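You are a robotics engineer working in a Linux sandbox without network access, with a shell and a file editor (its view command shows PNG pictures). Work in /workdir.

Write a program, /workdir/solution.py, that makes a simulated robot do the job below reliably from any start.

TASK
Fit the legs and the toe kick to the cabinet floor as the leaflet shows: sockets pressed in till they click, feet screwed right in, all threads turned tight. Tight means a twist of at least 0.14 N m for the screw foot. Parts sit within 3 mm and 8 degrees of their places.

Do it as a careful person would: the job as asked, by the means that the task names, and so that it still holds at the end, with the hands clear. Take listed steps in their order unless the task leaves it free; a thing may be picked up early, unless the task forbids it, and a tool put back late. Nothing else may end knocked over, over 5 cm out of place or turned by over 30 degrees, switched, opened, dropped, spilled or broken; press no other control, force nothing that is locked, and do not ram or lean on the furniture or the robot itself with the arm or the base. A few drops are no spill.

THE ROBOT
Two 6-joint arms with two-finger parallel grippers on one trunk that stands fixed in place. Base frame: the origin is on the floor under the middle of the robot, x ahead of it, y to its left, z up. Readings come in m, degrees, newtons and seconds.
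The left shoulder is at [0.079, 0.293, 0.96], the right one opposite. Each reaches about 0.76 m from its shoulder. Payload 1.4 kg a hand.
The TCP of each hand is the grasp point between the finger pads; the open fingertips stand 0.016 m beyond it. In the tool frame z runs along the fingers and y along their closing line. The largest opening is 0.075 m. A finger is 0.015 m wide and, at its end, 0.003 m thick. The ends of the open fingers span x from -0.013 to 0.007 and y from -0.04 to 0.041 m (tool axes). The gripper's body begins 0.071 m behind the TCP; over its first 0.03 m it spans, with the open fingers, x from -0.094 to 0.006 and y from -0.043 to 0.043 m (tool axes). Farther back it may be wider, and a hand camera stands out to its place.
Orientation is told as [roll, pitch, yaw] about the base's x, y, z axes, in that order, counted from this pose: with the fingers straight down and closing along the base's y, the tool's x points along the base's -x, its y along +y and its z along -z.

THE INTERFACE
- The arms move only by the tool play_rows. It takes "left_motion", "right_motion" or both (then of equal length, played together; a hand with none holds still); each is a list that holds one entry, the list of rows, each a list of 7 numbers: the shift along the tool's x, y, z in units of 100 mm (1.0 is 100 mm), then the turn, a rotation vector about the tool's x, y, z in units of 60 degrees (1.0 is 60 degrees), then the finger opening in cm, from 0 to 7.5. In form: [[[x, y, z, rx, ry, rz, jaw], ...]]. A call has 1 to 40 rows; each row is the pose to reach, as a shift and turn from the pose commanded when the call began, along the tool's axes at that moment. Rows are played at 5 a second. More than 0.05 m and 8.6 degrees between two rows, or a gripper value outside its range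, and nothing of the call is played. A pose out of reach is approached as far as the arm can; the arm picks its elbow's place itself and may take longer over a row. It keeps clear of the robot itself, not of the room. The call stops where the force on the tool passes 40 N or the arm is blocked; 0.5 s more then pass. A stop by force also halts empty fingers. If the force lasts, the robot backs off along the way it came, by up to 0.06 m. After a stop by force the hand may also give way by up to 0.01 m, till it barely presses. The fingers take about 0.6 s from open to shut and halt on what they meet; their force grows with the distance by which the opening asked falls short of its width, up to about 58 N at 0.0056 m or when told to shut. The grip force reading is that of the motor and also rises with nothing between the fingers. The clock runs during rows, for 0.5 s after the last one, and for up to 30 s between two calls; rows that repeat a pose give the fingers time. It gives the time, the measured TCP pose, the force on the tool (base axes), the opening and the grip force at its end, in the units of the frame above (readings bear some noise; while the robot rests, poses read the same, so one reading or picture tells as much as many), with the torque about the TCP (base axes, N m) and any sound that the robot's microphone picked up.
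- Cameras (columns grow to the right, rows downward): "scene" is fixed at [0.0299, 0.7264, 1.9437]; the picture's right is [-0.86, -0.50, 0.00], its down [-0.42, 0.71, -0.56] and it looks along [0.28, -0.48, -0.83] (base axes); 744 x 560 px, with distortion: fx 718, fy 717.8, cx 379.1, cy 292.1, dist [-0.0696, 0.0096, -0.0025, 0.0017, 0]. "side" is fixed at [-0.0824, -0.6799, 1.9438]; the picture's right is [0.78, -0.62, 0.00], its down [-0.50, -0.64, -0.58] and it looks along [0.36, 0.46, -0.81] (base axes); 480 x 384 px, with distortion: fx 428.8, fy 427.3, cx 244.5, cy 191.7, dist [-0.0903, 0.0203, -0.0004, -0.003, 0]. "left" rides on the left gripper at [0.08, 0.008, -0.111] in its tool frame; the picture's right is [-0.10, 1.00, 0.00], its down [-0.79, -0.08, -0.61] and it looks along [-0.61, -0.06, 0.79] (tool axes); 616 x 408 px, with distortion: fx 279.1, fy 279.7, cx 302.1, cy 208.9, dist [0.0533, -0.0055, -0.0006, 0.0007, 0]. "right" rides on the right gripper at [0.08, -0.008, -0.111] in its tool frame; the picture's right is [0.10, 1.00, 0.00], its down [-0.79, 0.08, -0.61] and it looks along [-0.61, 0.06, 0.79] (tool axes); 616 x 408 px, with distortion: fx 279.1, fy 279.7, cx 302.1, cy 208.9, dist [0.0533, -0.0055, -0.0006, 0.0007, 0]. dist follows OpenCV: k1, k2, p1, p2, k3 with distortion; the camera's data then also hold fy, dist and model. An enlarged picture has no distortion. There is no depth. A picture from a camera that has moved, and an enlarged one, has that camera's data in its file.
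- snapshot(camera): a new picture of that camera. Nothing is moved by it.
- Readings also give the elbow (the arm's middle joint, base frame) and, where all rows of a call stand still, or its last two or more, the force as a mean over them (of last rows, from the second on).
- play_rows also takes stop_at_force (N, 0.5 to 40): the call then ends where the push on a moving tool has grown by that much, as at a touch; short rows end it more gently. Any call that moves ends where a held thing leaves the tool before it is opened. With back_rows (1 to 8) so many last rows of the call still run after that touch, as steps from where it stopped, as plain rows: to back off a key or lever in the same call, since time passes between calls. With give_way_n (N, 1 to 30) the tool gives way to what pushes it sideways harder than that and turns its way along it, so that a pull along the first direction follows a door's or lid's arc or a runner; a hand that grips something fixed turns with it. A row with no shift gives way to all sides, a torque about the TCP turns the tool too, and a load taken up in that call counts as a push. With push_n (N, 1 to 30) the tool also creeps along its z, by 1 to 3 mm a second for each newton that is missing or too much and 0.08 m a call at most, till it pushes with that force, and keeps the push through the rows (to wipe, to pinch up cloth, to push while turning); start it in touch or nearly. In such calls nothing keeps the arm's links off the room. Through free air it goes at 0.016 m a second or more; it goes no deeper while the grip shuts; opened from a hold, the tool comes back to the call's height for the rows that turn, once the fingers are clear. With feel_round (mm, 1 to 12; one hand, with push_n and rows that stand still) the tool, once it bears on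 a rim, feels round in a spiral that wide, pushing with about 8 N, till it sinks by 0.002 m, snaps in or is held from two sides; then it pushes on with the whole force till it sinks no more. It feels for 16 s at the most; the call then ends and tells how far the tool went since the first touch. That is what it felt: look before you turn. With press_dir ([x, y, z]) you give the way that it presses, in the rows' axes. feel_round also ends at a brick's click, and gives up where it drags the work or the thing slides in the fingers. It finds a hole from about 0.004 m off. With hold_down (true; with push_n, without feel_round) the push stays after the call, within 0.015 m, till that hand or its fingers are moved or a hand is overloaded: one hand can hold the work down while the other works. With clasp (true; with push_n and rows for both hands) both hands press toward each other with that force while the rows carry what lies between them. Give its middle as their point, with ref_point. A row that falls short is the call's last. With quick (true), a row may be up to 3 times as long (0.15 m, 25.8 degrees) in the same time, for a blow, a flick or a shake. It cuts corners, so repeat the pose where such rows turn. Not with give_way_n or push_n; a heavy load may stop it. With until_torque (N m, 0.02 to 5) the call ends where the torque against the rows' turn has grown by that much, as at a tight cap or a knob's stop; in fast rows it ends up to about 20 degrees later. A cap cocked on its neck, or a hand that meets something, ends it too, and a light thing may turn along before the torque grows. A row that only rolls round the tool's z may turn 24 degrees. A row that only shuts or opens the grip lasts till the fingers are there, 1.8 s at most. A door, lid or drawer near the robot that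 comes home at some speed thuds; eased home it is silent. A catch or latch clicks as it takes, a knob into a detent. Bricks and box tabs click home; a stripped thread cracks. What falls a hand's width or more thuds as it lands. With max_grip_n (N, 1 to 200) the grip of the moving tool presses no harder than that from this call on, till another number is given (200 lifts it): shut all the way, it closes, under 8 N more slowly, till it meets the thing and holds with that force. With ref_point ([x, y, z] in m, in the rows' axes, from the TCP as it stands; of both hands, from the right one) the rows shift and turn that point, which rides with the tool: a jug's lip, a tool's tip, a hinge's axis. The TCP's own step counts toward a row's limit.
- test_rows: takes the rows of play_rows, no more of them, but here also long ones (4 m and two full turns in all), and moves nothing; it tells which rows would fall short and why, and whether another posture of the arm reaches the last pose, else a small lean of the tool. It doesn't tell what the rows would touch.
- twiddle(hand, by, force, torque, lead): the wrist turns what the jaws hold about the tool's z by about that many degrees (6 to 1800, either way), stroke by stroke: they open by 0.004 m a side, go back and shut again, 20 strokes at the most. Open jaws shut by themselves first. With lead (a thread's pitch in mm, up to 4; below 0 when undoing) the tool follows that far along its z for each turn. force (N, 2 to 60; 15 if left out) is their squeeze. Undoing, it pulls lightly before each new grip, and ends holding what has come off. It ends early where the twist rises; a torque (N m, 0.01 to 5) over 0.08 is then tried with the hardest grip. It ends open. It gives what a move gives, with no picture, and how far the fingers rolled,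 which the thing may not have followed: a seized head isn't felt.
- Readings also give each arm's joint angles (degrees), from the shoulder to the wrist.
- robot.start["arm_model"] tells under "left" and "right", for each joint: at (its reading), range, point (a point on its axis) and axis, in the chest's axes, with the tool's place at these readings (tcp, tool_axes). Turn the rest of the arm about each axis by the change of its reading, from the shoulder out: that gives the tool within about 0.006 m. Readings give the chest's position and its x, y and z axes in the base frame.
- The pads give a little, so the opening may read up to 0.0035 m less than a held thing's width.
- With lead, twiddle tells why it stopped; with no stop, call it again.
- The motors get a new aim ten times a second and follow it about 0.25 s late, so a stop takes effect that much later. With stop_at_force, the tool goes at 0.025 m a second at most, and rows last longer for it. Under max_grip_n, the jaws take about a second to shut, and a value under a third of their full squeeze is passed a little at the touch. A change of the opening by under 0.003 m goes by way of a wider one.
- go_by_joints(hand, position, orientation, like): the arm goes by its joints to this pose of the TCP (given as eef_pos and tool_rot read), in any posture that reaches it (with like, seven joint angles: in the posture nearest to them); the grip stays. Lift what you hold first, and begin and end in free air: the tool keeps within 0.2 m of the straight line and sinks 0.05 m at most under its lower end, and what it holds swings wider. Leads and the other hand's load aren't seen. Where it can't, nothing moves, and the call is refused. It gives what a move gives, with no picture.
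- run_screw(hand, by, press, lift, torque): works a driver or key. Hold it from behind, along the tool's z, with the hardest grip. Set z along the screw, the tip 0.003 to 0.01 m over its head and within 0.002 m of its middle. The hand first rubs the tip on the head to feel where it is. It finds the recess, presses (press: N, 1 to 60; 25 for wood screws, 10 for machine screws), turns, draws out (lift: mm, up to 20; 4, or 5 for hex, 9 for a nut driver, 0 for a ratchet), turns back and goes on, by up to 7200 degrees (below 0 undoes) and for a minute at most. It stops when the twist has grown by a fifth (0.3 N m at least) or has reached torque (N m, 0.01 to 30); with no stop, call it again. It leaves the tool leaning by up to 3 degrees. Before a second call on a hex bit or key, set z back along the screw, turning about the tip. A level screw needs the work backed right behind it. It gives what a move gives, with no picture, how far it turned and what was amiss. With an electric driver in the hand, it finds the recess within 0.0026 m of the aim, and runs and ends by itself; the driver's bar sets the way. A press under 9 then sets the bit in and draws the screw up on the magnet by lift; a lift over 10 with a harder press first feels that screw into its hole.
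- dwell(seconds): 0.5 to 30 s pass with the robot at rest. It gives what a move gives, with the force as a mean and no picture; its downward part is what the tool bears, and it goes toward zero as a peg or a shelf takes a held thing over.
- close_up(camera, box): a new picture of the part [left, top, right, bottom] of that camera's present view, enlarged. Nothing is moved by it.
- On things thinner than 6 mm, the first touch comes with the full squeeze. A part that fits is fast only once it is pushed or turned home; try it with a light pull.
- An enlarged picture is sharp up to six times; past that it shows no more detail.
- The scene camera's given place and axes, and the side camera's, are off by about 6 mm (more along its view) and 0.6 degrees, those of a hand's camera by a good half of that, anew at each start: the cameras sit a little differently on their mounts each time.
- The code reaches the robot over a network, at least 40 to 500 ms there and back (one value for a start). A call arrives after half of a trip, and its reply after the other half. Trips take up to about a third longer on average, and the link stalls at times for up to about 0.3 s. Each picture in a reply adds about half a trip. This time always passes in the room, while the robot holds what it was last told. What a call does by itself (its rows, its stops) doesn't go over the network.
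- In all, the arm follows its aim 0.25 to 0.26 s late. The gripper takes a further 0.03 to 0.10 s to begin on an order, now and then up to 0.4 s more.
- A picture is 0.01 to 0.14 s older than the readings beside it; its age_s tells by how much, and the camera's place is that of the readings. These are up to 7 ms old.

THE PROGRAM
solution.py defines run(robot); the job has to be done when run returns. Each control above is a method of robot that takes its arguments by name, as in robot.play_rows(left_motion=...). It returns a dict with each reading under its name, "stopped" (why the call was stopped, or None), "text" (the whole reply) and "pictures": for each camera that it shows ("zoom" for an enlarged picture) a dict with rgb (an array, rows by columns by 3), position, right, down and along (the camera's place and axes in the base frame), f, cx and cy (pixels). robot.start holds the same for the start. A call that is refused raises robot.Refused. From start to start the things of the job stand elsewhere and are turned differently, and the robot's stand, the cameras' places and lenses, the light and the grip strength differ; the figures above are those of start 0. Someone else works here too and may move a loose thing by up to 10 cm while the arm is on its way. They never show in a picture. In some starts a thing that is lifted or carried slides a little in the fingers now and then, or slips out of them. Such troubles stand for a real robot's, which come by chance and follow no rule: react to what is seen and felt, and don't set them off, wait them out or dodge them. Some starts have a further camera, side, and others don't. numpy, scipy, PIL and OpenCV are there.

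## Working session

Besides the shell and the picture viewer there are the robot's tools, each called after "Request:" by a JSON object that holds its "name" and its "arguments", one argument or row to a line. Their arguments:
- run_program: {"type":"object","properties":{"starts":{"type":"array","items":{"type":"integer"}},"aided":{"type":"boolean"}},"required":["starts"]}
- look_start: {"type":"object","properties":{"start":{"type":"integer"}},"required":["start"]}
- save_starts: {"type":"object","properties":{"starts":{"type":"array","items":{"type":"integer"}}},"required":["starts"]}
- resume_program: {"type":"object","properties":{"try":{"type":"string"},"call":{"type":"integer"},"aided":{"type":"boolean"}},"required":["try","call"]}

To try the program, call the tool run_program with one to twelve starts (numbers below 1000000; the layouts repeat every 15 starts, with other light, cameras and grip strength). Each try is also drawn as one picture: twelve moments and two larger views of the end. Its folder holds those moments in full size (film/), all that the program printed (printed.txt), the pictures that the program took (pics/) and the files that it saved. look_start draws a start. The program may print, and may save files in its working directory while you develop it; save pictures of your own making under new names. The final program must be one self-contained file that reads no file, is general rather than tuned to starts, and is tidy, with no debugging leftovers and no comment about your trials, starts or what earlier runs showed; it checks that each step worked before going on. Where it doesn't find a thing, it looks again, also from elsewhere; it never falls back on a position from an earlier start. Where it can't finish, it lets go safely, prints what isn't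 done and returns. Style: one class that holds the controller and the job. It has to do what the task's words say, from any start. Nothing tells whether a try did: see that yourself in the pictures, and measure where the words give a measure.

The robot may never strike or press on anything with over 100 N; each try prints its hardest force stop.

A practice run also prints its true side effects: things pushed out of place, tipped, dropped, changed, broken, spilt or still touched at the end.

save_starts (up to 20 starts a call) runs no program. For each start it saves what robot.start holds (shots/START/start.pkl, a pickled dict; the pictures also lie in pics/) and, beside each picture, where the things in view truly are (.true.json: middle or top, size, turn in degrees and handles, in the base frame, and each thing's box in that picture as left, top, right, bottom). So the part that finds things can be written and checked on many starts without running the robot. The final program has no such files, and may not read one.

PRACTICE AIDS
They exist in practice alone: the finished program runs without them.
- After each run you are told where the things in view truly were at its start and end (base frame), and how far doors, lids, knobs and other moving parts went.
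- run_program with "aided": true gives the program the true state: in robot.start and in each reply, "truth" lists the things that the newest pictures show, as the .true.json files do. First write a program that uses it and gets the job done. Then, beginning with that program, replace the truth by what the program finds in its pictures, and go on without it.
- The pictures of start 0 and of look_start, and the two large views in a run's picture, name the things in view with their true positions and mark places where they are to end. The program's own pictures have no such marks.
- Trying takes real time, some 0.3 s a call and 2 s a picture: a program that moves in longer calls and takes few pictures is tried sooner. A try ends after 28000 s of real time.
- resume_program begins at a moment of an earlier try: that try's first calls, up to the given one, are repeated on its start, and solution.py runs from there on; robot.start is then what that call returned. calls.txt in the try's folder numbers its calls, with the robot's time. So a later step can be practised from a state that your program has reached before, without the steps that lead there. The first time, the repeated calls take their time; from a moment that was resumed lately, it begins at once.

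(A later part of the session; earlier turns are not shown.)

```bash
cd /workdir && cat src/m_job.py
```

```text
    # ------------------------------------------------------------------------------------------------ the legs

    def advance(self, name):
        """Brings one part of a kind to its leg, or does what has to come before that."""
        legs = LEGS[self.open_legs(name)]
        strays = [thing for thing in self.loose if thing.kind.name in LEG_PARTS
                  and np.linalg.norm(legs - middle_of(thing)[:2], axis=1).min() < 70 * MM]
        parts = strays[:1] or self.things(name)
        if not parts:
            self.doubts = []
            raise RuntimeError(f"no {name} is to be seen")
        fitting = parts[0].kind.name == name
        grasp = self.plan(parts, fitting) or self.make_way(parts, legs, fitting)
        arm = grasp and self.fetch(grasp)
        if arm:
            self.deliver(arm, grasp.prospects)

    def nip_for(self, parts, without=()):
        """The best way to draw one of some parts nearer, of those that no hand can grasp; or None."""
        far = [part for part in parts if np.isinf(grasp_table(self.arms, part.kind, part.pose, self.bodies(part, *without)).min())]
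        nips_found = [best_nip(self.arms, part, self.bodies(part, *without)) for part in far or parts * (self.setbacks > 2)]
        return min(filter(None, nips_found), key=lambda nip: nip.cost, default=None)

    def make_way(self, parts, legs, fitting):
        """Where none of some parts can be brought to its place: draws one nearer, or stands the toe kick elsewhere, or
        gives the grasp with which to take another part out of the way."""
        places = np.vstack([[middle_of(part) for part in parts], np.c_[legs, [FLOOR_TOP] * len(legs)]])
        others = [thing for thing in self.loose if thing.kind.name != "holder" and all(thing is not part for part in parts)
                  and apart(thing.pose, KICK_READY) > 20 * MM]
        others = sorted(others, key=lambda thing: distances(places, [(thing.kind.shape, thing.pose)], 0.3).min())[:4]
        nip = self.nip_for(parts)
        options = [(nip.cost, None)] if nip else []
        for group in [[other] for other in others] + [others] * (len(others) > 1):
            way = self.plan(parts, fitting, group) or self.nip_for(parts, group)
            options += [(way.cost + 50 * len(group) ** 2 * (len(group) > 1) + STAGING * (1 + 2 * other.kind.large), other)
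                        for other in group if way]
        for _, other in sorted(options, key=lambda option: option[0]):
            if other is None:
                return self.draw_nearer(nip)
            if other.kind.large:
                return self.stand_kick(other)
            grasp = self.plan([other], False, reserved=[(middle_of(part), 0.17) for part in parts])
            if grasp:
                return grasp
        for part in parts:
            self.doubts.append(middle_of(part))
            self.forget(part)
        raise RuntimeError(f"no {parts[0].kind.name} can be brought to its place")

    def deliver(self, arm, prospects):
        """Fits the part in the hand where it can go straight to a leg; else sets it down."""
        kind = arm.load.kind
        for _ in range(2):
            cost, goal = self.best_place(arm, prospects.goals, prospects.goal_costs, kind.entry - kind.seat + HOVER)
            cost += blindness(inverse(arm.load.grip))
            if np.isinf(cost) or cost > self.best_place(arm, prospects.rests, prospects.rest_costs, RISE)[0] + 4:
                break
            leg = int(np.linalg.norm(LEGS - goal[:2, 3], axis=1).argmin())
            entry = self.take_aim(arm, leg, shift(z=kind.entry - kind.seat) @ goal)
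            if entry is not None and self.feel_in(arm, entry):
                return self.leave_on_leg(arm, leg)
            self.move(arm, shift(z=kind.entry + HOVER - self.load_pose(arm)[2, 3]) @ true_pose(arm, arm.aim), 0.4)
        self.set_down(arm, prospects)

    def take_aim(self, arm, leg, entry):
        """Brings a part over its leg and sees both in one picture. Gives the pose in which it should enter, or None
        if it has slid in the fingers so far that the hand can't bring it there."""
        kind = arm.load.kind
        support = self.fitted.get(({"tube": "socket", "clip": "tube", "foot": "tube"}.get(kind.name), leg))
        shape, pose = (support.kind.shape, support.pose) if support else (LEG_HOLES, shift(*LEGS[leg]))
        self.travel(arm, self.load_joints(arm, shift(z=HOVER) @ entry))
        view = self.regard_load(arm, carry(pose, shape.corners))
        spread = np.r_[np.array([2.5, 2.5, 0.2]) * MM, np.array([1, 1, 0] if kind.entry > 0.1 else [0.1, 0.1, 0.5]) * DEG + 1e-4]
        fit = fit_shape([view], shape, pose, spread, [(kind.shape, self.load_pose(arm)), *self.screens(support)])
        if fit and fit.score < FOUND:
            raise RuntimeError("the leg isn't where it was seen")
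        if fit:
            entry = shift(*(carry(fit.pose, [(0, 0, kind.entry - pose[2, 3])])[0] - entry[:3, 3])[:2]) @ entry
        cost = pose_costs(arm, (shift(z=kind.seat - kind.entry) @ entry @ inverse(arm.load.grip))[None], arm.load.width,
                          self.bodies(), kind.entry - kind.seat, 25 * DEG)
        self.trim(arm)
        return entry if np.isfinite(cost[0]) else None

    def tap(self, arm, pose, force):
        """Lowers the load onto a pose and bears on it lightly. Tells where it got to from there."""
        path = np.array([self.load_joints(arm, shift(z=height * MM) @ pose) for height in (10, 10, 7, 4, 1.5, -2, -5)])
        stopped = self.play(arm, path[:4])
        self.trim(arm, 0.6)
        stopped = stopped or self.play(arm, path[4:] + np.outer((0, 0.5, 1), self.leaning(arm, -UP * force, pose[:3, 3])))
        if not self.holds(arm) or (stopped and "reach" not in stopped):
            raise RuntimeError(f"the {arm.load.kind.name} was stopped over its leg: {stopped}")
        return self.load_pose(arm)[:3, 3] - pose[:3, 3]

    def feel_in(self, arm, entry):
        """Taps wherever the opening most likely is, until the part sinks in and goes home. Tells whether it did."""
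        offsets = np.moveaxis(np.mgrid[-20:21, -20:21], 0, -1) * 0.25 * MM
        squares = (offsets ** 2).sum(-1) / MM ** 2
        belief, heights, drift = np.exp(-squares / 2) + 0.03 * np.exp(-squares / 12), [], np.zeros(2)
        for _ in range(12):
            aim = offsets.reshape(-1, 2)[ndimage.gaussian_filter(belief, 3.2).argmax()]
            rim = np.clip(np.median(heights) + 1 * MM, -2 * MM, 4 * MM) if heights else 0.0
            reached = self.tap(arm, shift(*aim - drift, rim) @ entry, 5 if arm.load.kind.name == "socket" else 3) + (*aim - drift, rim)
            sunk = reached[2] < np.median([-0.7 * MM, *heights]) - 1.3 * MM
            if sunk and self.push_home(arm, shift(*reached[:2]) @ entry):
                return True
            heights.append(reached[2])
            drift = np.clip(drift + 0.4 * (reached[:2] - aim), -3 * MM, 3 * MM)
            belief *= 1 - 0.9 / (1 + np.exp((np.linalg.norm(offsets - reached[:2], axis=-1) - 1 * MM) / (0.2 * MM)))
        return False

    def push_home(self, arm, entry):
        """Presses a socket in until it clicks, or slides another part down as far as it goes. Tells whether it got there."""
        kind = arm.load.kind
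        if kind.name == "socket":
            self.clicked = False
            for force in (8, 14, 19, 24, 29, 33):
                stopped = self.bear(arm, shift(z=-6 * MM) @ entry, force)
                if self.clicked or stopped or (force > 12 and self.load_pose(arm)[2, 3] > kind.entry - 2 * MM):
                    break
            return self.clicked or self.load_pose(arm)[2, 3] < kind.seat + 1 * MM
        seat = shift(z=kind.seat - kind.entry) @ entry
        if kind.name == "clip":
            seat = level(*(self.fitted["tube", int(np.linalg.norm(LEGS - seat[:2, 3], axis=1).argmin())].pose[:2, 3] + seat[:2, 3]) / 2, kind.seat)
        way = blend(entry, seat, np.linspace(0, 1, 3 + int((kind.entry - kind.seat) / (8 * MM)))[1:])
        self.play(arm, self.load_joints(arm, way) + self.leaning(arm, -UP * 2, seat[:3, 3]))
        for force, turn in ((4, 0), (7, 4), (7, -4), (10, 0)):
            self.bear(arm, shift(z=-2 * MM) @ seat @ spin(2, turn * DEG), force)
            if self.load_pose(arm)[2, 3] < kind.seat + 2.5 * MM:
                return True
        return False

    def leave_on_leg(self, arm, leg):
        """Lets go of a part on its leg, a clip with its tab turned exactly to the front, and checks how it sits."""
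        kind = arm.load.kind
        for _ in range(3 * (kind.name == "clip")):
            self.play(arm, arm.joints[None])
            self.regard_load(arm)
            here = self.load_pose(arm)
            if abs(heading(here)) < 0.8 * DEG:
                break
            self.play(arm, self.load_joints(arm, here @ spin(2, -heading(here)))[None])
        part = SimpleNamespace(kind=kind, pose=level(*self.load_pose(arm)[:2, 3], kind.seat, heading(self.load_pose(arm))))
        self.release(arm, kind.entry - kind.seat + HOVER)
        view = self.photo(arm.name, carry(part.pose, kind.shape.corners), 0.3)
        fit = fit_shape([view], kind.shape, part.pose, np.r_[np.array([1.5, 1.5, 3]) * MM, np.array([1, 1, 3]) * DEG], self.screens())
        if not fit or fit.score < FOUND:
            raise RuntimeError(f"the {kind.name} isn't seen on its leg")
        part.pose = fit.pose
        self.note_on_leg(part, leg, 5 * MM)

    def screw_arc(self, foot):
        """The arm that can turn a foot farthest in one stroke, its grasp, the middle and the angle of the stroke, and
        the turn at which the hand comes and goes."""
        kind, choices = foot.kind, []
        for arm, pitch in itertools.product(self.arms, np.arange(0, 56, 5) * DEG):
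            grasp = grasp_poses(kind.grip * UP, 0, pitch, BACKS[0] * np.sin(pitch))
            base = carry(arm.stand, [arm.links.base])[0]
            yaws = np.arctan2(*(foot.pose[:2, 3] - base[:2])[::-1]) + np.arange(115, -116, -5) * DEG
            poses = rigid(about(2, yaws), (*foot.pose[:2, 3], FOOT_HOME)) @ grasp
            turning, leaving = (np.isfinite(pose_costs(arm, poses, OPEN, self.bodies(foot), height - FOOT_HOME, margin=(6 * MM, room)))
                                for height, room in ((kind.seat, 5 * DEG), (OVER_FOOT, 2 * DEG)))
            for run in ndimage.find_objects(ndimage.label(turning)[0]):
                stroke, middle = min(np.ptp(yaws[run]), np.pi), yaws[run].mean()
                merit = stroke * (1 - 0.6 * pitch) - 2 * (len(arm.sightings) < 5)
                if stroke > 17 * DEG and leaving[run].any():
                    choices.append(SimpleNamespace(arm=arm, grasp=grasp, middle=middle, stroke=stroke, merit=merit,
                                                   door=min(middle - yaws[run][leaving[run]], key=abs)))
        if not choices:
            raise RuntimeError("no hand can turn the foot")
        return max(choices, key=lambda choice: choice.merit)

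    def arc_joints(self, arc, turns, heights):
        """Joint angles for the hand at a foot, turned clockwise from the middle of its stroke, with the foot at some heights."""
        places = np.r_[arc.axis, 0] + np.multiply.outer(heights, UP)
        return joints_for(arc.arm, rigid(about(2, arc.middle - np.asarray(turns)), places) @ arc.grasp)[0]

    def screw(self, leg):
        """Screws a foot in with a light grip by as much as the pictures show to be left, then tightens it with a hard one."""
        foot = self.fitted["foot", leg]
        arc = self.screw_arc(foot)
        arm, arc.axis, arc.arm.gap, tight = arc.arm, foot.pose[:2, 3], OPEN, False
        self.travel(arm, self.arc_joints(arc, arc.door, OVER_FOOT))
        for _ in range(10):
            height = self.see_foot(arm, foot)
            if not hasattr(foot, "home"):
                foot.home = np.clip(height - foot.kind.seat, -3 * MM, 3 * MM) + FOOT_HOME
            left = (height - foot.home) / THREAD_PITCH * 2 * np.pi
            if tight and height < foot.home + 2.5 * MM:
                return self.tight.add(leg)
            arc.axis = (foot.pose[:2, 3] + LEGS[leg]) / 2
            self.trim(arm)
            self.follow(arm, self.arc_joints(arc, arc.door, height + np.array([20, 8, 0]) * MM))
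            self.trim(arm, 0.5)
            if left > 50 * DEG and not tight:
                height = self.spin_foot(arc, height, left)
            else:
                tight = self.tighten(arc, height)
                foot.home -= 0.6 * MM * (not tight)
            self.follow(arm, self.arc_joints(arc, arc.door, np.linspace(height, OVER_FOOT, 4)))
        raise RuntimeError("the foot doesn't come right in and tight")

    def see_foot(self, arm, foot):
        """Measures a foot on its tube, and tells the height of its lower end."""
        view = self.photo(arm.name, carry(foot.pose, FOOT.corners), 0.5)
        spread = np.r_[np.array([3, 3, 3]) * MM, 1.5 * DEG, 1.5 * DEG, 1e-4]
        fits = [fit_shape([view], FOOT, level(*foot.pose[:2, 3], z), spread, self.screens(foot), 2)
                for z in np.linspace(FOOT_HOME, foot.kind.seat, 3)]
        fit = best_of(fits)
        if not fit or fit.score < FOUND:
            self.fitted = {key: part for key, part in self.fitted.items() if part is not foot}
            raise RuntimeError("the foot isn't seen on its tube")
        foot.pose = level(*carry(fit.pose, [foot.kind.grip * UP])[0, :2], fit.pose[2, 3])
        return fit.pose[2, 3]

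    def swing(self, arc, start, end, heights):
        """Turns the hand about the foot's axis."""
        count = 2 + int(abs(end - start) / (14 * DEG))
        self.follow(arc.arm, self.arc_joints(arc, np.linspace(start, end, count), np.linspace(*heights, count)), quick=True)

    def grip_foot(self, arm, force):
        self.set_gap(arm, 0, max_grip_n=force)
        if abs(self.width(arm) - KINDS["foot"].width) > 5 * MM:
            raise RuntimeError("the fingers didn't close on the foot")

    def open_hand(self, arm):
        self.play(arm, arm.joints[None])
        self.set_gap(arm, OPEN)

    def spin_foot(self, arc, height, angle):
        """Turns a foot in by an angle, stroke by stroke, with a grip that slips at the stop. Tells how high it should be then."""
        strokes = int(np.ceil(angle / arc.stroke))
        arm, half, now = arc.arm, angle / strokes / 2, arc.door
        for _ in range(strokes):
            self.swing(arc, now, -half, (height, height))
            self.grip_foot(arm, 14)
            lower = height - THREAD_PITCH * half / np.pi
            self.swing(arc, -half, half, (height - 1 * MM, lower - 1 * MM))
            now, height, stalled = half, lower, self.reading[f"{arm.name}_torque"][2] > 0.2
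            self.open_hand(arm)
            if stalled:
                break
        self.swing(arc, now, arc.door, (height, height))
        return height

    def tighten(self, arc, height):
        """Twists a foot with the hardest grip, a little farther each time. Tells whether it stood the twist."""
        arm, tight = arc.arm, False
        turns = np.arange(-1, 1, 3 * DEG / min(arc.stroke / 2, 35 * DEG)) * min(arc.stroke / 2, 35 * DEG)
        self.swing(arc, arc.door, turns[0], (height, height))
        self.grip_foot(arm, 200)
        for turn in turns[1:]:
            self.follow(arm, self.arc_joints(arc, [turn], height - 1 * MM))
            tight = self.reading[f"{arm.name}_torque"][2] > TIGHT
            if tight:
                break
        self.open_hand(arm)
        self.swing(arc, turn, arc.door, (height, height))
        return tight
```

```bash
cd /workdir && cat src/j_control.py
```

```text
class CabinetFitter:
    """The controller of both arms, and the job. A step that goes wrong raises RuntimeError."""

    def __init__(self, robot):
        self.robot = robot
        self.reading = robot.start
        self.clicked = False
        self.lenses = {name: make_view(picture) for name, picture in robot.start["pictures"].items()}
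        self.stands = {name: shift(z=-BENCH_HEIGHT) @ lens.pose for name, lens in self.lenses.items() if name not in HANDS}
        self.arms = [self.make_arm(hand) for hand in HANDS]
        self.fixtures = {"bench": (BENCH, np.eye(4))}
        self.loose = []
        self.fitted = {}  # by the kind's name and the leg
        self.tight = set()
        self.kick_hung, self.hangings = False, 0
        self.doubts = []  # places where a close look didn't find what a survey had
        self.floor_seen = None
        self.framed = self.ready = self.surveyed = False
        self.setbacks = 0
        self.random = np.random.default_rng(0)

    # ------------------------------------------------------------------------------------------ controller

    def make_arm(self, hand):
        """aim is where the joints should be, trail how far they stay behind an order, sent the last order."""
        links = arm_links(self.reading["arm_model"][hand], np.array(self.reading["chest position"]))
        read = self.read_pose(hand)
        joints = backward(links, read)[0]
        return SimpleNamespace(
            name=hand, links=links, stand=shift(z=-BENCH_HEIGHT), errors=np.zeros_like(ERROR_SPREAD), sightings=[],
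            mount=inverse(read) @ self.lenses[hand].pose, joints=joints, aim=joints, sent=joints, trail=np.zeros(6),
            play=np.zeros(6), gap=OPEN, load=None, park=joints)

    def read_pose(self, hand):
        axes = Rotation.from_euler("xyz", self.reading[f"{hand}_tool_rot"], degrees=True).as_matrix()
        return rigid(axes @ FINGERS_DOWN, self.reading[f"{hand}_eef_pos"])

    def note_joints(self, arm, joints):
        arm.play = np.clip(arm.play + (joints - arm.joints) / (0.15 * DEG), -1, 1)
        arm.joints = joints

    def call(self, control, **arguments):
        """Calls a control that moves; tells why it stopped or fell short, or None."""
        self.reading = getattr(self.robot, control)(**arguments)
        self.clicked |= "snap" in str(self.reading.get("heard"))
        for arm in self.arms:
            self.note_joints(arm, backward(arm.links, self.read_pose(arm.name))[0])
        return self.reading["stopped"] or next((key for key in self.reading if "out of reach" in key), None)

    def pose(self, arm):
        return true_pose(arm, arm.joints, arm.play)

    def load_pose(self, arm):
        return self.pose(arm) @ arm.load.grip

    def width(self, arm):
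        return self.reading[f"{arm.name}_finger_gap"]

    def row_lengths(self, arm, path):
        """The steps of a path of joint angles as shares of what one row may take."""
        poses = forward(arm.links, path)
        steps = to_twist(inverse(poses[:-1]) @ poses[1:])
        return np.max([np.linalg.norm(steps[:, :3], axis=1) / (45 * MM), np.linalg.norm(steps[:, 3:], axis=1) / (7.8 * DEG),
                       np.abs(np.diff(path, axis=0)).max(1) / (12 * DEG)], 0)

    def play(self, arm, path, **options):
        """Plays a path of joint angles, one row each, in as few calls as may be. Tells why it stopped, or None."""
        corners = np.vstack([arm.sent, np.clip(path + arm.trail, *(arm.links.limits + (0.3 * DEG, -0.3 * DEG)).T)])
        parts = np.ceil(self.row_lengths(arm, corners) / (2.9 if options.get("quick") else 1.04) + 1e-6).astype(int)
        orders = np.vstack([np.linspace(a, b, count + 1)[1:] for a, b, count in zip(corners, corners[1:], parts)])
        for part in np.split(orders, range(40, len(orders), 40)):
            twists = to_twist(inverse(forward(arm.links, arm.sent)) @ forward(arm.links, part))
            rows = np.c_[twists[:, :3] * 10, twists[:, 3:] / (60 * DEG), np.full(len(part), arm.gap * 100)]
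            start = arm.sent
            for joints in part:
                moved = np.abs(joints - start) > 1.5 * DEG
                arm.play, start = np.where(moved, np.sign(joints - start), arm.play), np.where(moved, joints, start)
            arm.joints = np.where(start == arm.sent, arm.joints, start - arm.play * DEG)
            stopped = self.call("play_rows", **{f"{arm.name}_motion": [rows.round(6).tolist()]}, **options)
            arm.aim, arm.sent = part[-1] - arm.trail, part[-1]
            if stopped:
                arm.aim, arm.sent, arm.trail = arm.joints, arm.joints, np.zeros(6)
                return stopped
        return None

    def follow(self, arm, path, **options):
        """Plays a path that nothing should stop, and comes to rest."""
        stopped = self.play(arm, np.vstack([path, path[-1]]), **options)
        if stopped:
            raise RuntimeError(f"the {arm.name} arm was stopped: {stopped}")

    def rows_along(self, arm, corners, speed=1.0):
        """Joint angles, a row apart, along straight lines in joint space through the corners."""
        fine = through(corners, DEG)
        cost = np.r_[0, np.cumsum(self.row_lengths(arm, fine) / speed + 1e-9)]
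        pace = np.ones(int(np.ceil(cost[-1])) + (cost[-1] > 1))
        pace[[0, -1]] = 0.5
        marks = np.cumsum(pace) / pace.sum() * cost[-1]
        return np.stack([np.interp(marks, cost, column) for column in fine.T], 1)

    def move(self, arm, pose, speed=0.6):
        """Takes the TCP along a straight line to a pose, as far as that lies within reach."""
        start = true_pose(arm, arm.aim)
        line, room = joints_for(arm, blend(start, pose, np.linspace(0, 1, 2 + int(apart(start, pose) / (5 * MM)))))
        within = np.logical_and.accumulate(room > min(room[0], 0) - 2 * DEG)
        self.follow(arm, self.rows_along(arm, [arm.aim, *line[within]], speed))

    def travel(self, arm, joints, blind=False):
        """Takes an arm round everything to some joint angles; blind, also round things that aren't known yet."""
        for other in self.arms:
            if other is not arm and not np.array_equal(joints, arm.park):
                self.park(other, blind)
        balls = hand_balls(arm, self.width(arm) if arm.load else max(self.width(arm), arm.gap))
        balls = np.vstack([balls, load_balls(arm.load)]) if arm.load else balls
        route = find_route(arm, arm.aim, joints, balls, self.bodies() + [(BENCH, shift(z=0.1))] * blind)
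        if route is None:
            raise RuntimeError(f"there is no clear way for the {arm.name} arm")
        arm.trail = self.leaning(arm, UP * (KICK_WEIGHT if arm.load and arm.load.kind.large else 0), self.pose(arm)[:3, 3])
        self.follow(arm, np.vstack([self.rows_along(arm, stretch, 0.8 if arm.load else 1.0) for stretch in route]))

    def choose_parks(self, middle):
        """Picks for each arm a posture beside the robot in which it hides little of the bench from the fixed cameras."""
        points = lattice((-200, 300), (-500, 500), (30, 30), 50)[:, :3]
        weights = np.where((np.abs(points[:, :2]) < 0.21).all(1), 4, 1) / len(points)
        for arm in self.arms:
            parks = [np.array([np.sign(arm.links.base[1]) * swivel, -12, 112, 70, 0, 0]) * DEG for swivel in (62, 85, 110, 135)]
            costs = [sum(weights @ hidden(points + middle, camera[:3, 3], shape.solids, pose) for camera in self.stands.values())
                     for shape, pose in (robot_shape(arm, joints) for joints in parks)]
            arm.park = parks[np.argmin(costs + 0.03 * np.arange(4) + self.random.uniform(0, 0.1 * self.setbacks, 4))]

    def parked(self, arm):
        return np.abs(arm.aim - arm.park).max() < 3 * DEG

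    def park(self, arm, blind=False):
        if not self.parked(arm):
            self.travel(arm, arm.park, blind)

    def renew_order(self, arm):
        """Orders the present aim outright: rows count from the last order, which a stop leaves uncertain."""
        pose = forward(arm.links, arm.aim)
        angles = Rotation.from_matrix(pose[:3, :3] @ FINGERS_DOWN).as_euler("xyz", degrees=True)
        self.call("go_by_joints", hand=arm.name, position=pose[:3, 3].tolist(), orientation=angles.tolist(),
                  like=list(self.reading[f"{arm.name}_joint angles"]))
        arm.sent, arm.trail = arm.aim, np.zeros(6)

    def trim(self, arm, share=1.0):
        """Takes up how far the joints stand from their aim in free air, for the next orders."""
        arm.trail = arm.trail + share * (arm.aim - arm.joints)

    def settle(self, arm, within, tries=2):
        """Works off the joints' friction until the TCP stands where it is aimed. Tells how far off it stays."""
        for _ in range(tries):
            if apart(self.pose(arm), true_pose(arm, arm.aim)) > within:
                self.trim(arm, 0.8)
                self.play(arm, arm.aim[None])
        return apart(self.pose(arm), true_pose(arm, arm.aim))

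    def leaning(self, arm, force, point, torque=(0.0, 0.0, 0.0)):
        """How far the joints' aim has to lie ahead of them so that the hand bears on a point with this force."""
        lever = point - self.pose(arm)[:3, 3]
        load = np.r_[force @ arm.stand[:3, :3], (torque + np.cross(lever, force)) @ arm.stand[:3, :3]]
        return load @ jacobian(arm.links, arm.joints) / STIFFNESS

    def set_gap(self, arm, gap, **options):
        arm.gap = min(gap, OPEN)
        self.play(arm, (arm.sent - arm.trail)[None], **options)

    # --------------------------------------------------------------------------------------------- cameras

    def camera_pose(self, name):
        if name in self.stands:
            return self.stands[name]
        arm = self.arms[HANDS.index(name)]
        return self.pose(arm) @ arm.mount @ from_twist(arm.errors[MOUNT])

    def photo(self, name, points=None, margin=0.15):
        """A picture with the best known pose of its camera; enlarged about the points where some are given."""
        lens = self.lenses[name]
        if points is None:
            picture = self.robot.snapshot(camera=name)["pictures"][name]
        else:
            pixels = np.clip(project(lens, points, self.camera_pose(name)), 0, lens.size - 1)
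            share = np.clip(((pixels.max(0) - pixels.min(0)) / lens.size).max() * (1 + 2 * margin), 1 / 6, 1)
            half = lens.size * share / 2
            middle = np.clip((pixels.max(0) + pixels.min(0)) / 2, half, lens.size - half)
            window = [int(round(value)) for value in (*(middle - half), *(middle + half))]
            picture = self.robot.close_up(camera=name, box=window)["pictures"]["zoom"]
        view = make_view(picture)
        view.name = name
        if name in HANDS:
            arm = self.arms[HANDS.index(name)]
            self.note_joints(arm, backward(arm.links, view.pose @ inverse(arm.mount))[0])
        view.pose, view.screens = self.camera_pose(name), self.camera_screens(name)
        return view

    def camera_screens(self, name):
        """What stands in a camera's way, other than the things of the job."""
        screens = [self.fixtures["leaflet"]] if "leaflet" in self.fixtures else []
        for arm in self.arms:
            screens += [robot_shape(arm, arm.joints, arm.name != name), *gripper_screens(self.pose(arm), self.width(arm))]
        return screens

    def find_floor(self):
        """Finds the cabinet floor by its holes in the fixed cameras, and refers all cameras and arms to it."""
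        found = {}
        for name in self.stands:
            for tiles in ([None], [carry(shift(0.25, y), TILE) for y in (-0.3, 0.0, 0.3)]):
                views = [self.photo(name, tile, 0) for tile in tiles]
                spots = np.vstack([on_plane(view.pose, rays(view, dark_spots(view, view.focal[0] * 9 * MM)), FLOOR_TOP)
                                   for view in views])
                floor = match_pattern(spots[np.hypot(spots[:, 0], spots[:, 1]) < 0.9])
                if floor is not None:
                    found[name] = floor
                    break
        stands, floors = {}, list(found.values())
        for name in list(self.stands) if found else ():
            given = self.stands[name]
            self.stands[name] = inverse(found.get(name, floors[0])) @ given
            view = self.photo(name, HOLES, 0.3)
            width = view.focal[0] * 8 * MM / np.linalg.norm(view.pose[:3, 3])
            fit = pose_from_holes(view, dark_spots(view, width), view.pose, np.r_[[12 * MM] * 3, [1 * DEG] * 3], 2 * width)
            self.stands[name] = given
            if fit and fit.count >= 6:
                stands[name] = fit.pose
        if not stands:
            raise RuntimeError("the cabinet floor wasn't found")
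        self.stands, self.framed = stands, True
        for arm in self.arms:
            arm.stand = inverse(blend(floors[0], floors[-1], 0.5)) @ arm.stand

    def learn(self, arm, fit):
        """Adds a measured pose of the hand's camera to what is known of the arm's errors."""
        slack = np.diag(np.r_[[0.35 * MM] * 3, [0.07 * DEG] * 3] ** 2)
        weight = np.linalg.cholesky(np.linalg.inv(fit.covariance + slack)).T
        arm.sightings.append((arm.joints, arm.play, inverse(fit.pose), weight))
        joints, play, seen, weights = (np.array(column) for column in zip(*arm.sightings))

        def misses(scaled):
            errors = scaled * ERROR_SPREAD
            cameras = true_pose(arm, joints, play, errors) @ arm.mount @ from_twist(errors[MOUNT])
            return np.r_[(weights @ to_twist(seen @ cameras)[..., None]).ravel(), scaled]

        arm.errors = least_squares(misses, arm.errors / ERROR_SPREAD, loss="soft_l1", f_scale=2.0, max_nfev=12).x * ERROR_SPREAD

    def sight_holes(self, arm):
        """Measures the pose of a hand's camera by the floor's holes, if it sees enough of them."""
        view = self.photo(arm.name)
        spots = dark_spots(view, view.focal[0] * 8 * MM / max(view.pose[2, 3] - FLOOR_TOP, 0.1))
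        fit = None
        if len(arm.sightings) > 2:
            fit = pose_from_holes(view, spots, view.pose, np.r_[[5 * MM] * 3, [1 * DEG] * 3], view.focal[0] * 1.5 * DEG)
        if (fit is None or fit.count < 8) and len(spots) >= 8:
            fit = search_holes(view, spots, self.pose(arm))
        if fit and fit.count >= 6:
            self.learn(arm, fit)

    def calibrate(self, arm):
        """Learns an arm's errors from looks at the floor in different postures; more of them where some fail."""
        base = carry(arm.stand, [arm.links.base])[0]
        for number, (turn, pitch, back, height) in enumerate(CALIBRATION):
            if number >= 7 and len(arm.sightings) >= 6:
                break
            yaw = np.arctan2(-base[1], -base[0]) + turn * DEG
            place = np.array([-back * np.cos(yaw), -back * np.sin(yaw), height])
            steps = np.arange(-0.15, 0.25, 0.01)
            poses = tool_pose(place + np.outer(steps, np.r_[unit(base[:2] - place[:2]), 0]), yaw, pitch * DEG)
            costs = pose_costs(arm, poses, OPEN, [(LEAFLET_ROOM, shift(x=-20 * MM) @ self.fixtures["leaflet"][1])], 0)
            if np.isfinite(costs).any():
                try:
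                    self.travel(arm, joints_for(arm, poses[(costs + 25 * np.abs(steps)).argmin()])[0], blind=True)
                except RuntimeError:
                    self.renew_order(arm)
                self.sight_holes(arm)
```

```bash
cd /workdir && cat src/l_handle.py src/z_run.py
```

```text
    # -------------------------------------------------------------------------------------- taking and leaving

    def prospects(self, kind, tilted, fitting, without, reserved):
        """Where a part in the hand may go, with the cost from there on; and the cost onward from each grasp.

        It goes to an open leg if it is for fitting now, or to a free spot from which it is taken anew.
        """
        bodies, alike = self.bodies(*without), like_turns(kind)
        goals = np.array([level(*LEGS[leg], kind.seat) for leg in self.open_legs(kind.name)])
        goal_costs = 6.0 * (goals[:, 0, 3] < 0)
        direct = np.min([folded(kind, grasp_table(self.arms, kind, goal, bodies, kind.entry - kind.seat + HOVER)) + cost
                         for goal, cost in zip(goals, goal_costs)], 0) + blindness(grasps(kind.name)[0][0])
        reserved = [*reserved, *((leg, 85 * MM) for leg in LEGS), *(((KICK_READY[0, 3], y), 60 * MM) for y in (-0.04, 0.04))]
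        rests, tables, risks = [], [], []
        for number, spot in enumerate(staging_spots(self.bodies(), self.grounds(), reserved)):
            for tilt in kind.tilts[:2 if tilted and number < 7 else 1]:
                for yaw in YAWS[::2] if tilt else YAWS[:1]:
                    rest = level(*spot, yaw) @ resting(kind, tilt)
                    if distances(carry(shift(z=12 * MM) @ rest, kind.shape.corners), bodies).min() > 10 * MM:
                        table = grasp_table(self.arms, kind, rest, bodies)
                        for turn in range(1 if tilt and kind.name == "socket" else direct.shape[1]):
                            rests.append(rest @ spin(2, YAWS[turn]))
                            tables.append(folded(kind, np.roll(table, -turn, 1)))
                            risks.append(6.0 * (kind.name == "tube" and not tilt))
        if not rests:
            raise RuntimeError("there is no free spot on the bench")
        held, rest_costs = staging_costs(direct, np.array(tables), np.array(risks))
        if not fitting:
            goal_costs, rest_costs = goal_costs + np.inf, np.minimum(rest_costs, 10 * STAGING)
            held = (np.array(tables) + rest_costs[:, None, None, None, None]).min(0)
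        goals, rests = ((np.array(poses)[:, None] @ alike).reshape(-1, 4, 4) for poses in (goals, rests))
        return SimpleNamespace(held=np.tile(held, (1, len(alike), 1, 1)), goals=goals, rests=rests,
                               goal_costs=np.repeat(goal_costs, len(alike)), rest_costs=np.repeat(rest_costs, len(alike)))

    def rise_for(self, thing):
        """How far a thing has to be lifted to be free."""
        on_leg = np.linalg.norm(LEGS - thing.pose[:2, 3], axis=1).min() < 10 * MM
        return max(RISE, (thing.kind.entry + HOVER - thing.pose[2, 3]) * on_leg)

    def best_grasp(self, thing, prospects, without=(), near=None):
        """The best way to take a part; where an arm is given as near, one that differs little from how that stands."""
        kind, bodies = thing.kind, self.bodies(thing, *without)
        poses = grasps(kind.name)[0]
        table = grasp_table(self.arms, kind, thing.pose, bodies, self.rise_for(thing)) + prospects.held
        table += self.random.uniform(0, min(self.setbacks, 4), table.shape[:3] + (1,))
        for number, arm in enumerate(self.arms):
            if arm is near:
                table[number] += 1.5 * (3 - np.einsum("ij,...ij", self.pose(arm)[:3, :3], (thing.pose @ poses)[..., :3, :3])) * 4
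            elif near or self.parked(arm):
                table[number] += 5 if near else 1
        best = np.unravel_index(table.argmin(), table.shape)
        return SimpleNamespace(cost=table[best], arm=self.arms[best[0]], pose=poses[best[1:]], thing=thing, prospects=prospects)

    def plan(self, parts, fitting, without=(), reserved=()):
        """The best grasp of any of these parts of one kind, or None."""
        tilted = any(lean(part.pose) > 30 * DEG for part in parts)
        prospects = self.prospects(parts[0].kind, tilted, fitting, [*without, *parts[:len(parts) == 1]], reserved)
        best = min((self.best_grasp(part, prospects, without) for part in parts), key=lambda grasp: grasp.cost)
        return best if np.isfinite(best.cost) else None

    def look_closely(self, arm, thing):
        """Measures a resting thing anew with the camera of the hand that is over it."""
        corners = carry(thing.pose, thing.kind.shape.corners)
        fit = self.refit([self.photo(arm.name, corners, 0.3)], thing, 4 * MM)
        if not fit or fit.score < LIKELY:
            fit = best_of((fit, self.refit([self.photo(arm.name, corners, 1.0)], thing, 10 * MM)))
        if not fit or fit.score < FOUND:
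            self.doubts.append(middle_of(thing))
            self.forget(thing)
            raise RuntimeError(f"the {thing.kind.name} isn't where it was seen")
        thing.pose = fit.pose

    def go_over(self, grasp):
        grasp.arm.gap = min(grasp.thing.kind.width + SPARE, OPEN)
        self.travel(grasp.arm, joints_for(grasp.arm, shift(z=self.rise_for(grasp.thing)) @ grasp.thing.pose @ grasp.pose)[0])

    def fetch(self, grasp):
        """Goes to a part, looks at it, and takes it with the grasp that then seems best. Gives the arm, or None
        if the part turns out to lie so that no grasp serves."""
        thing = grasp.thing
        for _ in range(3):
            self.go_over(grasp)
            arm = grasp.arm
            self.look_closely(arm, thing)
            grasp = self.best_grasp(thing, grasp.prospects, near=arm)
            if np.isinf(grasp.cost):
                return None
            if grasp.arm is arm and np.linalg.norm(to_twist(inverse(self.pose(arm)) @ thing.pose @ grasp.pose)[3:]) < 25 * DEG:
                break
        self.go_over(grasp)
        self.close_on(grasp.arm, thing, thing.pose @ grasp.pose)
        self.move(grasp.arm, shift(z=self.rise_for(thing)) @ thing.pose @ grasp.pose, 0.4)
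        self.regard_load(grasp.arm)
        return grasp.arm

    def draw_nearer(self, nip):
        """Draws a part that no grasp reaches towards the arm, by the fingertips."""
        arm, part, how = nip.arm, nip.part, nips(nip.part.kind.name)
        arm.gap, place = how.gap, middle_of(part)
        self.travel(arm, joints_for(arm, shift(z=NIP_RISE) @ nip.hand @ how.back)[0])
        self.look_closely(arm, part)
        hand = rigid(place=middle_of(part) - place) @ nip.hand
        for pose in (shift(z=0.0 if how.gap else 12 * MM) @ hand @ how.back, hand):
            self.trim(arm, 0.7)
            self.move(arm, pose, 0.15)
        self.settle(arm, 1 * MM)
        self.forget(part)
        self.surveyed = False
        self.set_gap(arm, 0, max_grip_n=10)
        for share in (0.1, 0.3, 0.6, 1):
            end = rigid(place=share * nip.way + how.lift * UP) @ hand
            self.move(arm, end, 0.15)
            self.trim(arm, 0.6)
        self.set_gap(arm, how.gap)
        self.move(arm, end @ how.back, 0.2)
        self.move(arm, shift(z=RISE) @ end @ how.back, 0.3)

    def close_on(self, arm, thing, hand):
        """Brings the open hand down to a pose at a thing, and grips the thing."""
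        self.trim(arm)
        self.move(arm, shift(z=0.7 * RISE) @ hand)
        self.trim(arm, 0.7)
        self.move(arm, hand, 0.35)
        if self.settle(arm, 1.5 * MM) > (12 if thing.kind.large else 7) * MM:
            raise RuntimeError(f"the hand didn't get down to the {thing.kind.name}")
        self.set_gap(arm, 0, max_grip_n=200)
        self.forget(thing)
        if not -4.5 * MM < self.width(arm) - thing.kind.width < 2.5 * MM:
            raise RuntimeError(f"the fingers didn't close on the {thing.kind.name}")
        arm.load = SimpleNamespace(kind=thing.kind, grip=inverse(self.pose(arm)) @ thing.pose, width=self.width(arm), origin=thing.pose)

    def holds(self, arm):
        return arm.load is not None and abs(self.width(arm) - arm.load.width) < 6 * MM

    def regard_load(self, arm, also=np.zeros((0, 3))):
        """Measures how a part sits in the hand, in a picture that also shows some points. Gives that picture."""
        load = arm.load
        if not self.holds(arm):
            raise RuntimeError(f"the {load.kind.name} has left the hand")
        view = self.photo(arm.name, np.vstack([carry(self.load_pose(arm), load.kind.shape.corners), also]))
        best = None
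        for scale in (1, 3):
            fit = fit_shape([view], load.kind.shape, self.load_pose(arm), held_spread(load, scale), self.screens(), 3 * scale)
            best = fit if fit and (not best or fit.score > best.score) else best
            if best and best.score > SURE:
                break
        if not best or best.score < FOUND:
            raise RuntimeError(f"the {load.kind.name} isn't seen in the hand")
        load.grip = inverse(self.pose(arm)) @ best.pose
        return view

    def load_joints(self, arm, pose):
        """Joint angles that bring the load to a pose."""
        return joints_for(arm, pose @ inverse(arm.load.grip))[0]

    def bear(self, arm, pose, force):
        """Aims the load at a pose and bears down on it with a force."""
        order = self.load_joints(arm, pose) + self.leaning(arm, -UP * force, pose[:3, 3])
        stopped = self.play(arm, np.array([order, order]))
        if not self.holds(arm):
            raise RuntimeError(f"the {arm.load.kind.name} has left the hand")
        return stopped

    def release(self, arm, rise):
        """Eases off, opens the fingers and rises."""
        self.play(arm, arm.joints[None])
        hand, arm.load = true_pose(arm, arm.aim), None
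        self.set_gap(arm, self.width(arm) + SPARE + 2 * MM)
        self.move(arm, shift(z=rise) @ hand, 0.5)

    def best_place(self, arm, poses, costs, rise):
        """The cost and the pose of the best of some places for the load."""
        usable = np.isfinite(costs)
        costs = costs[usable] + pose_costs(arm, poses[usable] @ inverse(arm.load.grip), arm.load.width + SPARE, self.bodies(), rise, 25 * DEG)
        return (costs.min(), poses[usable][costs.argmin()]) if len(costs) else (np.inf, None)

    def set_down(self, arm, prospects):
        """Sets the load down on the best free spot, or else where it came from."""
        cost, rest = self.best_place(arm, prospects.rests, np.minimum(prospects.rest_costs, 10 * STAGING), RISE)
        rest, kind = rest if np.isfinite(cost) else arm.load.origin, arm.load.kind
        self.travel(arm, self.load_joints(arm, shift(z=RISE) @ rest))
        self.regard_load(arm)
        self.trim(arm)
        self.move(arm, shift(z=8 * MM) @ rest @ inverse(arm.load.grip), 0.4)
        self.trim(arm, 0.7)
        self.move(arm, shift(z=-1 * MM) @ rest @ inverse(arm.load.grip), 0.06)
        self.bear(arm, shift(z=-3 * MM) @ rest, 2)
        thing = SimpleNamespace(kind=kind, pose=shift(*(self.load_pose(arm) - rest)[:2, 3]) @ rest)
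        self.loose.append(thing)
        self.release(arm, RISE)
        self.look_closely(arm, thing)


def run(robot):
    CabinetFitter(robot).work()
```

```bash
cd /workdir && cat src/n_kick.py
```

```text
    # -------------------------------------------------------------------------------------------- the toe kick

    def kick_grasp(self, kick, goal):
        """The arm and the grasp, at the middle of the toe kick's upper edge, that best take it to a goal. To reach it
        the hand may lean across it; it rights itself in the fingers. Gives the leaning grasp and the righted one."""
        side, pitch, tilt = np.array(list(itertools.product((-90, 90), range(-20, 41, 5), range(0, 37, 3)))).T * DEG
        edge, upright = shift(-kick.kind.width / 2, 0, kick.kind.grip), grasp_poses(np.zeros(3), side, pitch, BACKS[0])
        leaning, righted = edge @ spin(1, -tilt) @ upright, edge @ upright
        costs = np.array([pose_costs(arm, kick.pose @ leaning, KICK_GAP, self.bodies(kick), askew=45 * DEG)
                          + pose_costs(arm, goal @ righted, KICK_GAP, self.bodies(kick)) + (tilt / (8 * DEG)) ** 2 + 3 * pitch ** 2
                          for arm in self.arms])
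        costs += self.random.uniform(0, min(self.setbacks, 3), costs.shape)
        number, best = np.unravel_index(costs.argmin(), costs.shape)
        if np.isinf(costs.min()):
            raise RuntimeError("the toe kick can't be reached")
        return self.arms[number], leaning[best], righted[best]

    def see_kick(self, guess, spreads, screens):
        """The fit of the toe kick near a pose in the fixed cameras; None where they show too little of that place."""
        views = [self.photo(name, carry(guess, KICK.corners), 0.08) for name in self.stands]
        fit = best_of(fit_shape(views, KICK, guess, spread, screens, 6) for spread in spreads)
        return fit if fit and shows_enough(fit, KINDS["toe kick"]) else None

    def see_standing(self, kick):
        """Measures the standing toe kick anew. Tells whether it was seen."""
        height = max(ground_height(middle_of(kick)[None], self.grounds()[:1])[0], STAND_TOP)
        kick.pose = level(*kick.pose[:2, 3], height, heading(kick.pose))
        spreads = [resting_spread(kick.pose, size * MM, 0.2 * MM, 1.2 * DEG, 0, 0.15 * DEG) for size in (2.5, 7)]
        fit = self.see_kick(kick.pose, spreads, [*self.grounds(), *self.screens(kick)])
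        if fit and fit.score > FOUND:
            kick.pose = fit.pose
        return fit and fit.score > FOUND

    def regard_kick(self, arm):
        """Measures how the toe kick hangs in the hand, whose own camera sees it only edge on."""
        if not self.holds(arm):
            raise RuntimeError("the toe kick has left the hand")
        for _ in range(2):
            guess = self.load_pose(arm)
            fit = self.see_kick(guess, [held_spread(arm.load, scale) for scale in (1, 3)], self.screens())
            if fit and fit.score > FOUND:
                arm.load.grip = inverse(self.pose(arm)) @ fit.pose
            if not fit or fit.score > SURE or apart(fit.pose, guess) < 2 * MM:
                return

    def take_kick(self, kick, goal):
        """Takes the toe kick and lifts it free. Gives the arm."""
        arm, leaning, righted = self.kick_grasp(kick, goal)
        arm.gap = KICK_GAP
        self.travel(arm, joints_for(arm, shift(z=RISE) @ kick.pose @ leaning)[0])
        self.see_standing(kick)
        spread = np.r_[4 * MM, 0.3 * MM, 0.2 * MM, 0.05 * DEG, 0.2 * DEG, 1 * DEG]
        fit = fit_shape([self.photo(arm.name)], KICK, kick.pose, spread, self.screens(kick))
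        if not fit or fit.score < FOUND:
            raise RuntimeError("the toe kick isn't where it was seen")
        kick.pose, hand = fit.pose, fit.pose @ leaning
        self.close_on(arm, kick, hand)
        arm.load.grip = inverse(righted @ from_twist(to_twist(inverse(arm.load.grip @ leaning)) * (1, 0, 1, 0, 1, 0)))
        arm.trail = arm.trail + self.leaning(arm, UP * KICK_WEIGHT, hand[:3, 3])
        self.move(arm, shift(z=RISE) @ hand, 0.25)
        self.regard_kick(arm)
        return arm

    def put_kick(self, arm):
        """Stands the toe kick in the hand on the floor, in front of the legs."""
        self.travel(arm, self.load_joints(arm, shift(z=35 * MM) @ KICK_READY))
        self.trim(arm)
        self.regard_kick(arm)
        self.move(arm, shift(z=12 * MM) @ KICK_READY @ inverse(arm.load.grip), 0.2)
        self.settle(arm, 1.5 * MM)
        self.move(arm, shift(z=-1 * MM) @ KICK_READY @ inverse(arm.load.grip), 0.06)
        self.bear(arm, shift(z=-2 * MM) @ KICK_READY, KICK_WEIGHT)
        self.leave_kick(arm)

    def leave_kick(self, arm):
        """Lets go of the toe kick where it stands on the floor."""
        here = self.load_pose(arm)
        kick = SimpleNamespace(kind=arm.load.kind, pose=level(*here[:2, 3], FLOOR_TOP, heading(here)))
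        self.loose.append(kick)
        arm.trail = arm.trail - self.leaning(arm, UP * KICK_WEIGHT, self.pose(arm)[:3, 3])
        self.release(arm, RISE + 10 * MM)
        self.park(arm)
        if not self.see_standing(kick):
            raise RuntimeError("the toe kick isn't seen standing")

    def stand_kick(self, kick):
        self.put_kick(self.take_kick(kick, KICK_READY))

    def see_tabs(self):
        """Where the middle between the clips' tabs is."""
        tabs = []
        for clip in (self.fitted["clip", leg] for leg in FRONT_LEGS):
            views = [self.photo(name, carry(clip.pose, CLIP.corners), 0.5) for name in self.stands]
            fit = fit_shape(views, CLIP, clip.pose, np.r_[1 * MM, 1 * MM, 0.1 * MM, 1e-3, 1e-3, 3 * DEG], self.screens(clip))
            clip.pose = fit.pose if fit and fit.score > FOUND else clip.pose
            tabs.append(carry(clip.pose, [(-37.1 * MM, 0, 0)])[0])
        return np.mean(tabs, 0)

    def hang_kick(self):
        """Does the next thing towards having the toe kick on the tabs, or sees that it is there."""
        for arm in self.arms:
            self.park(arm)
        self.follow_floor()
        kick = next(iter(self.things("toe kick")), None)
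        if not kick:
            raise RuntimeError("the toe kick isn't to be seen standing")
        if apart(kick.pose, KICK_READY) > 35 * MM:
            return self.stand_kick(kick)
        seen, channels = self.see_standing(kick), np.array([(0, 0.12, 0), (0, -0.12, 0)])
        misses = np.abs(carry(kick.pose, channels) - carry(KICK_HOME, channels))
        self.kick_hung = seen and misses[:, 0].max() < 3.2 * MM and misses[:, 1].max() < (1.8 + 0.2 * self.hangings) * MM
        if not self.kick_hung:
            home = shift(*self.see_tabs()[:2], FLOOR_TOP)
            arm = self.take_kick(kick, KICK_HOME)
            self.feel_onto_tabs(arm, home)
            self.centre_kick(arm)
            self.hangings += 1
            self.leave_kick(arm)

    def feel_onto_tabs(self, arm, home):
        """Tries wherever the channels most likely meet the tabs, until the toe kick slides down."""
        offsets = np.arange(-20, 21) * 0.4 * MM
        belief, drift = np.exp(-(offsets / MM) ** 2 / 3) + 0.05 * np.exp(-(offsets / MM) ** 2 / 24), 0.0
        for number in range(9):
            aim = offsets[ndimage.gaussian_filter1d(belief, 3).argmax()]
            over = shift(y=aim - drift, z=KICK_LIFT) @ home
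            self.move(arm, shift(x=-15 * MM, z=15 * MM) @ over @ inverse(arm.load.grip), 0.3)
            if number:
                self.regard_kick(arm)
            stuck = self.slide_kick(arm, over)
            if stuck is None:
                return
            reached = stuck[1, 3] - home[1, 3]
            drift = np.clip(drift + 0.5 * (reached - aim), -3 * MM, 3 * MM)
            belief *= 1 - 0.7 / (1 + np.exp((np.abs(offsets - reached) - 1.5 * MM) / (0.3 * MM)))
        raise RuntimeError("the toe kick doesn't go down on the tabs")

    def slide_kick(self, arm, over):
        """Leans the toe kick's back lightly against the tabs and lowers it to the floor. Where it sticks, it is lifted
        again, and that pose is given."""
        for back, share in ((9 * MM, 0.8), (3 * MM, 0.6)):
            self.move(arm, shift(x=-back, z=back) @ over @ inverse(arm.load.grip), 0.12)
            self.trim(arm, share)
        push, down = self.leaning(arm, np.array([1.5, 0, 0]), over[:3, 3]), self.leaning(arm, -UP * 2, self.pose(arm)[:3, 3])
        self.follow(arm, self.load_joints(arm, over) + np.outer((0.3, 0.6, 1), push))
        start = over
        for drop, least in ((17 * MM, 11 * MM), (KICK_LIFT + 3 * MM, KICK_LIFT - 5 * MM)):
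            end = shift(z=-drop) @ over
            self.follow(arm, self.load_joints(arm, blend(start, end, np.linspace(0.15, 1, 7))) + push + down)
            start, here = end, self.load_pose(arm)
            if here[2, 3] > over[2, 3] - least:
                self.follow(arm, self.load_joints(arm, blend(here, shift(z=5 * MM) @ over, np.linspace(0, 1, 5))))
                return here
        return None

    def centre_kick(self, arm):
        """Shifts the hung toe kick along its length, the clips turning with it, until it is flush with the floor's sides."""
        self.play(arm, arm.joints[None])
        self.regard_kick(arm)
        goal = self.pose(arm)[1, 3] - self.load_pose(arm)[1, 3]
        for _ in range(6):
            miss = goal - self.pose(arm)[1, 3]
            if abs(miss) > 0.8 * MM:
                self.move(arm, shift(y=np.clip(miss, -2.5 * MM, 2.5 * MM)) @ true_pose(arm, arm.aim), 0.1)

    # ------------------------------------------------------------------------------------------------- the job

    def clear_view(self, middle):
        self.choose_parks(middle)
        for arm in self.arms:
            self.park(arm)
            self.renew_order(arm)

    def prepare(self):
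        """Finds the floor and the leaflet, and learns the arms' errors."""
        if not self.framed:
            self.clear_view((0.42, 0, 0))
            self.find_floor()
        self.clear_view((0, 0, 0))
        if "leaflet" not in self.fixtures:
            self.find_leaflet()
        for arm in self.arms:
            if len(arm.sightings) < 5:
                self.calibrate(arm)
        self.ready = True

    def let_go(self, arm):
        """After a setback: sets down what the hand still holds, or just opens it, and rises clear."""
        if self.holds(arm) and not hasattr(arm.load, "troubled"):
            arm.load.troubled, kind = True, arm.load.kind
            height = 60 * MM if kind.large else kind.entry + HOVER
            self.move(arm, shift(z=max(height - self.load_pose(arm)[2, 3], 5 * MM)) @ self.pose(arm), 0.3)
            if kind.large:
                self.put_kick(arm)
            else:
                self.set_down(arm, self.prospects(kind, True, False, (), ()))
        arm.load = None
        if self.pose(arm)[2, 3] < 0.17:
            self.play(arm, arm.joints[None])
            self.set_gap(arm, max(arm.gap, self.width(arm) + SPARE))
            self.follow(arm, self.rows_along(arm, way_up(arm, arm.aim, 0.18 - self.pose(arm)[2, 3], 0), 0.5))

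    def still_to_do(self):
        steps = [f"{len(self.open_legs(name))} x {name}" for name in LEG_PARTS if self.open_legs(name)]
        steps += [f"{len(LEGS) - len(self.tight)} x screwing a foot tight"] * (len(self.tight) < len(LEGS))
        return steps + ["the toe kick"] * (not self.kick_hung)

    def next_step(self):
        """Does the next thing in the leaflet's order."""
        slack = [leg for name, leg in self.fitted if name == "foot" and leg not in self.tight]
        names = [name for name in LEG_PARTS if self.open_legs(name)]
        if slack:
            self.screw(slack[0])
        elif names:
            self.advance(names[0])
        else:
            self.hang_kick()

    def work(self):
        """Works through the job; after each setback it lets go, looks at everything anew and goes on from there."""
        steps = 0
        while self.still_to_do() and self.setbacks <= MOST_SETBACKS and steps < MOST_STEPS:
            try:
                if self.surveyed:
                    steps += 1
                    self.next_step()
                else:
                    for arm in self.arms:
                        self.let_go(arm)
                    if not self.ready:
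                        self.prepare()
                    self.survey()
                    self.surveyed = True
            except (RuntimeError, ValueError, self.robot.Refused) as trouble:
                self.setbacks, self.surveyed = self.setbacks + 1, False
                print(f"Setback: {trouble}.")
        for arm in self.arms:
            for step in (self.let_go, self.let_go, self.park):
                try:
                    step(arm)
                except (RuntimeError, ValueError, self.robot.Refused) as trouble:
                    print(f"While clearing the {arm.name} hand: {trouble}.")
        print(f"Not done: {', '.join(self.still_to_do())}." if self.still_to_do() else "The legs and the toe kick are fitted.")
```

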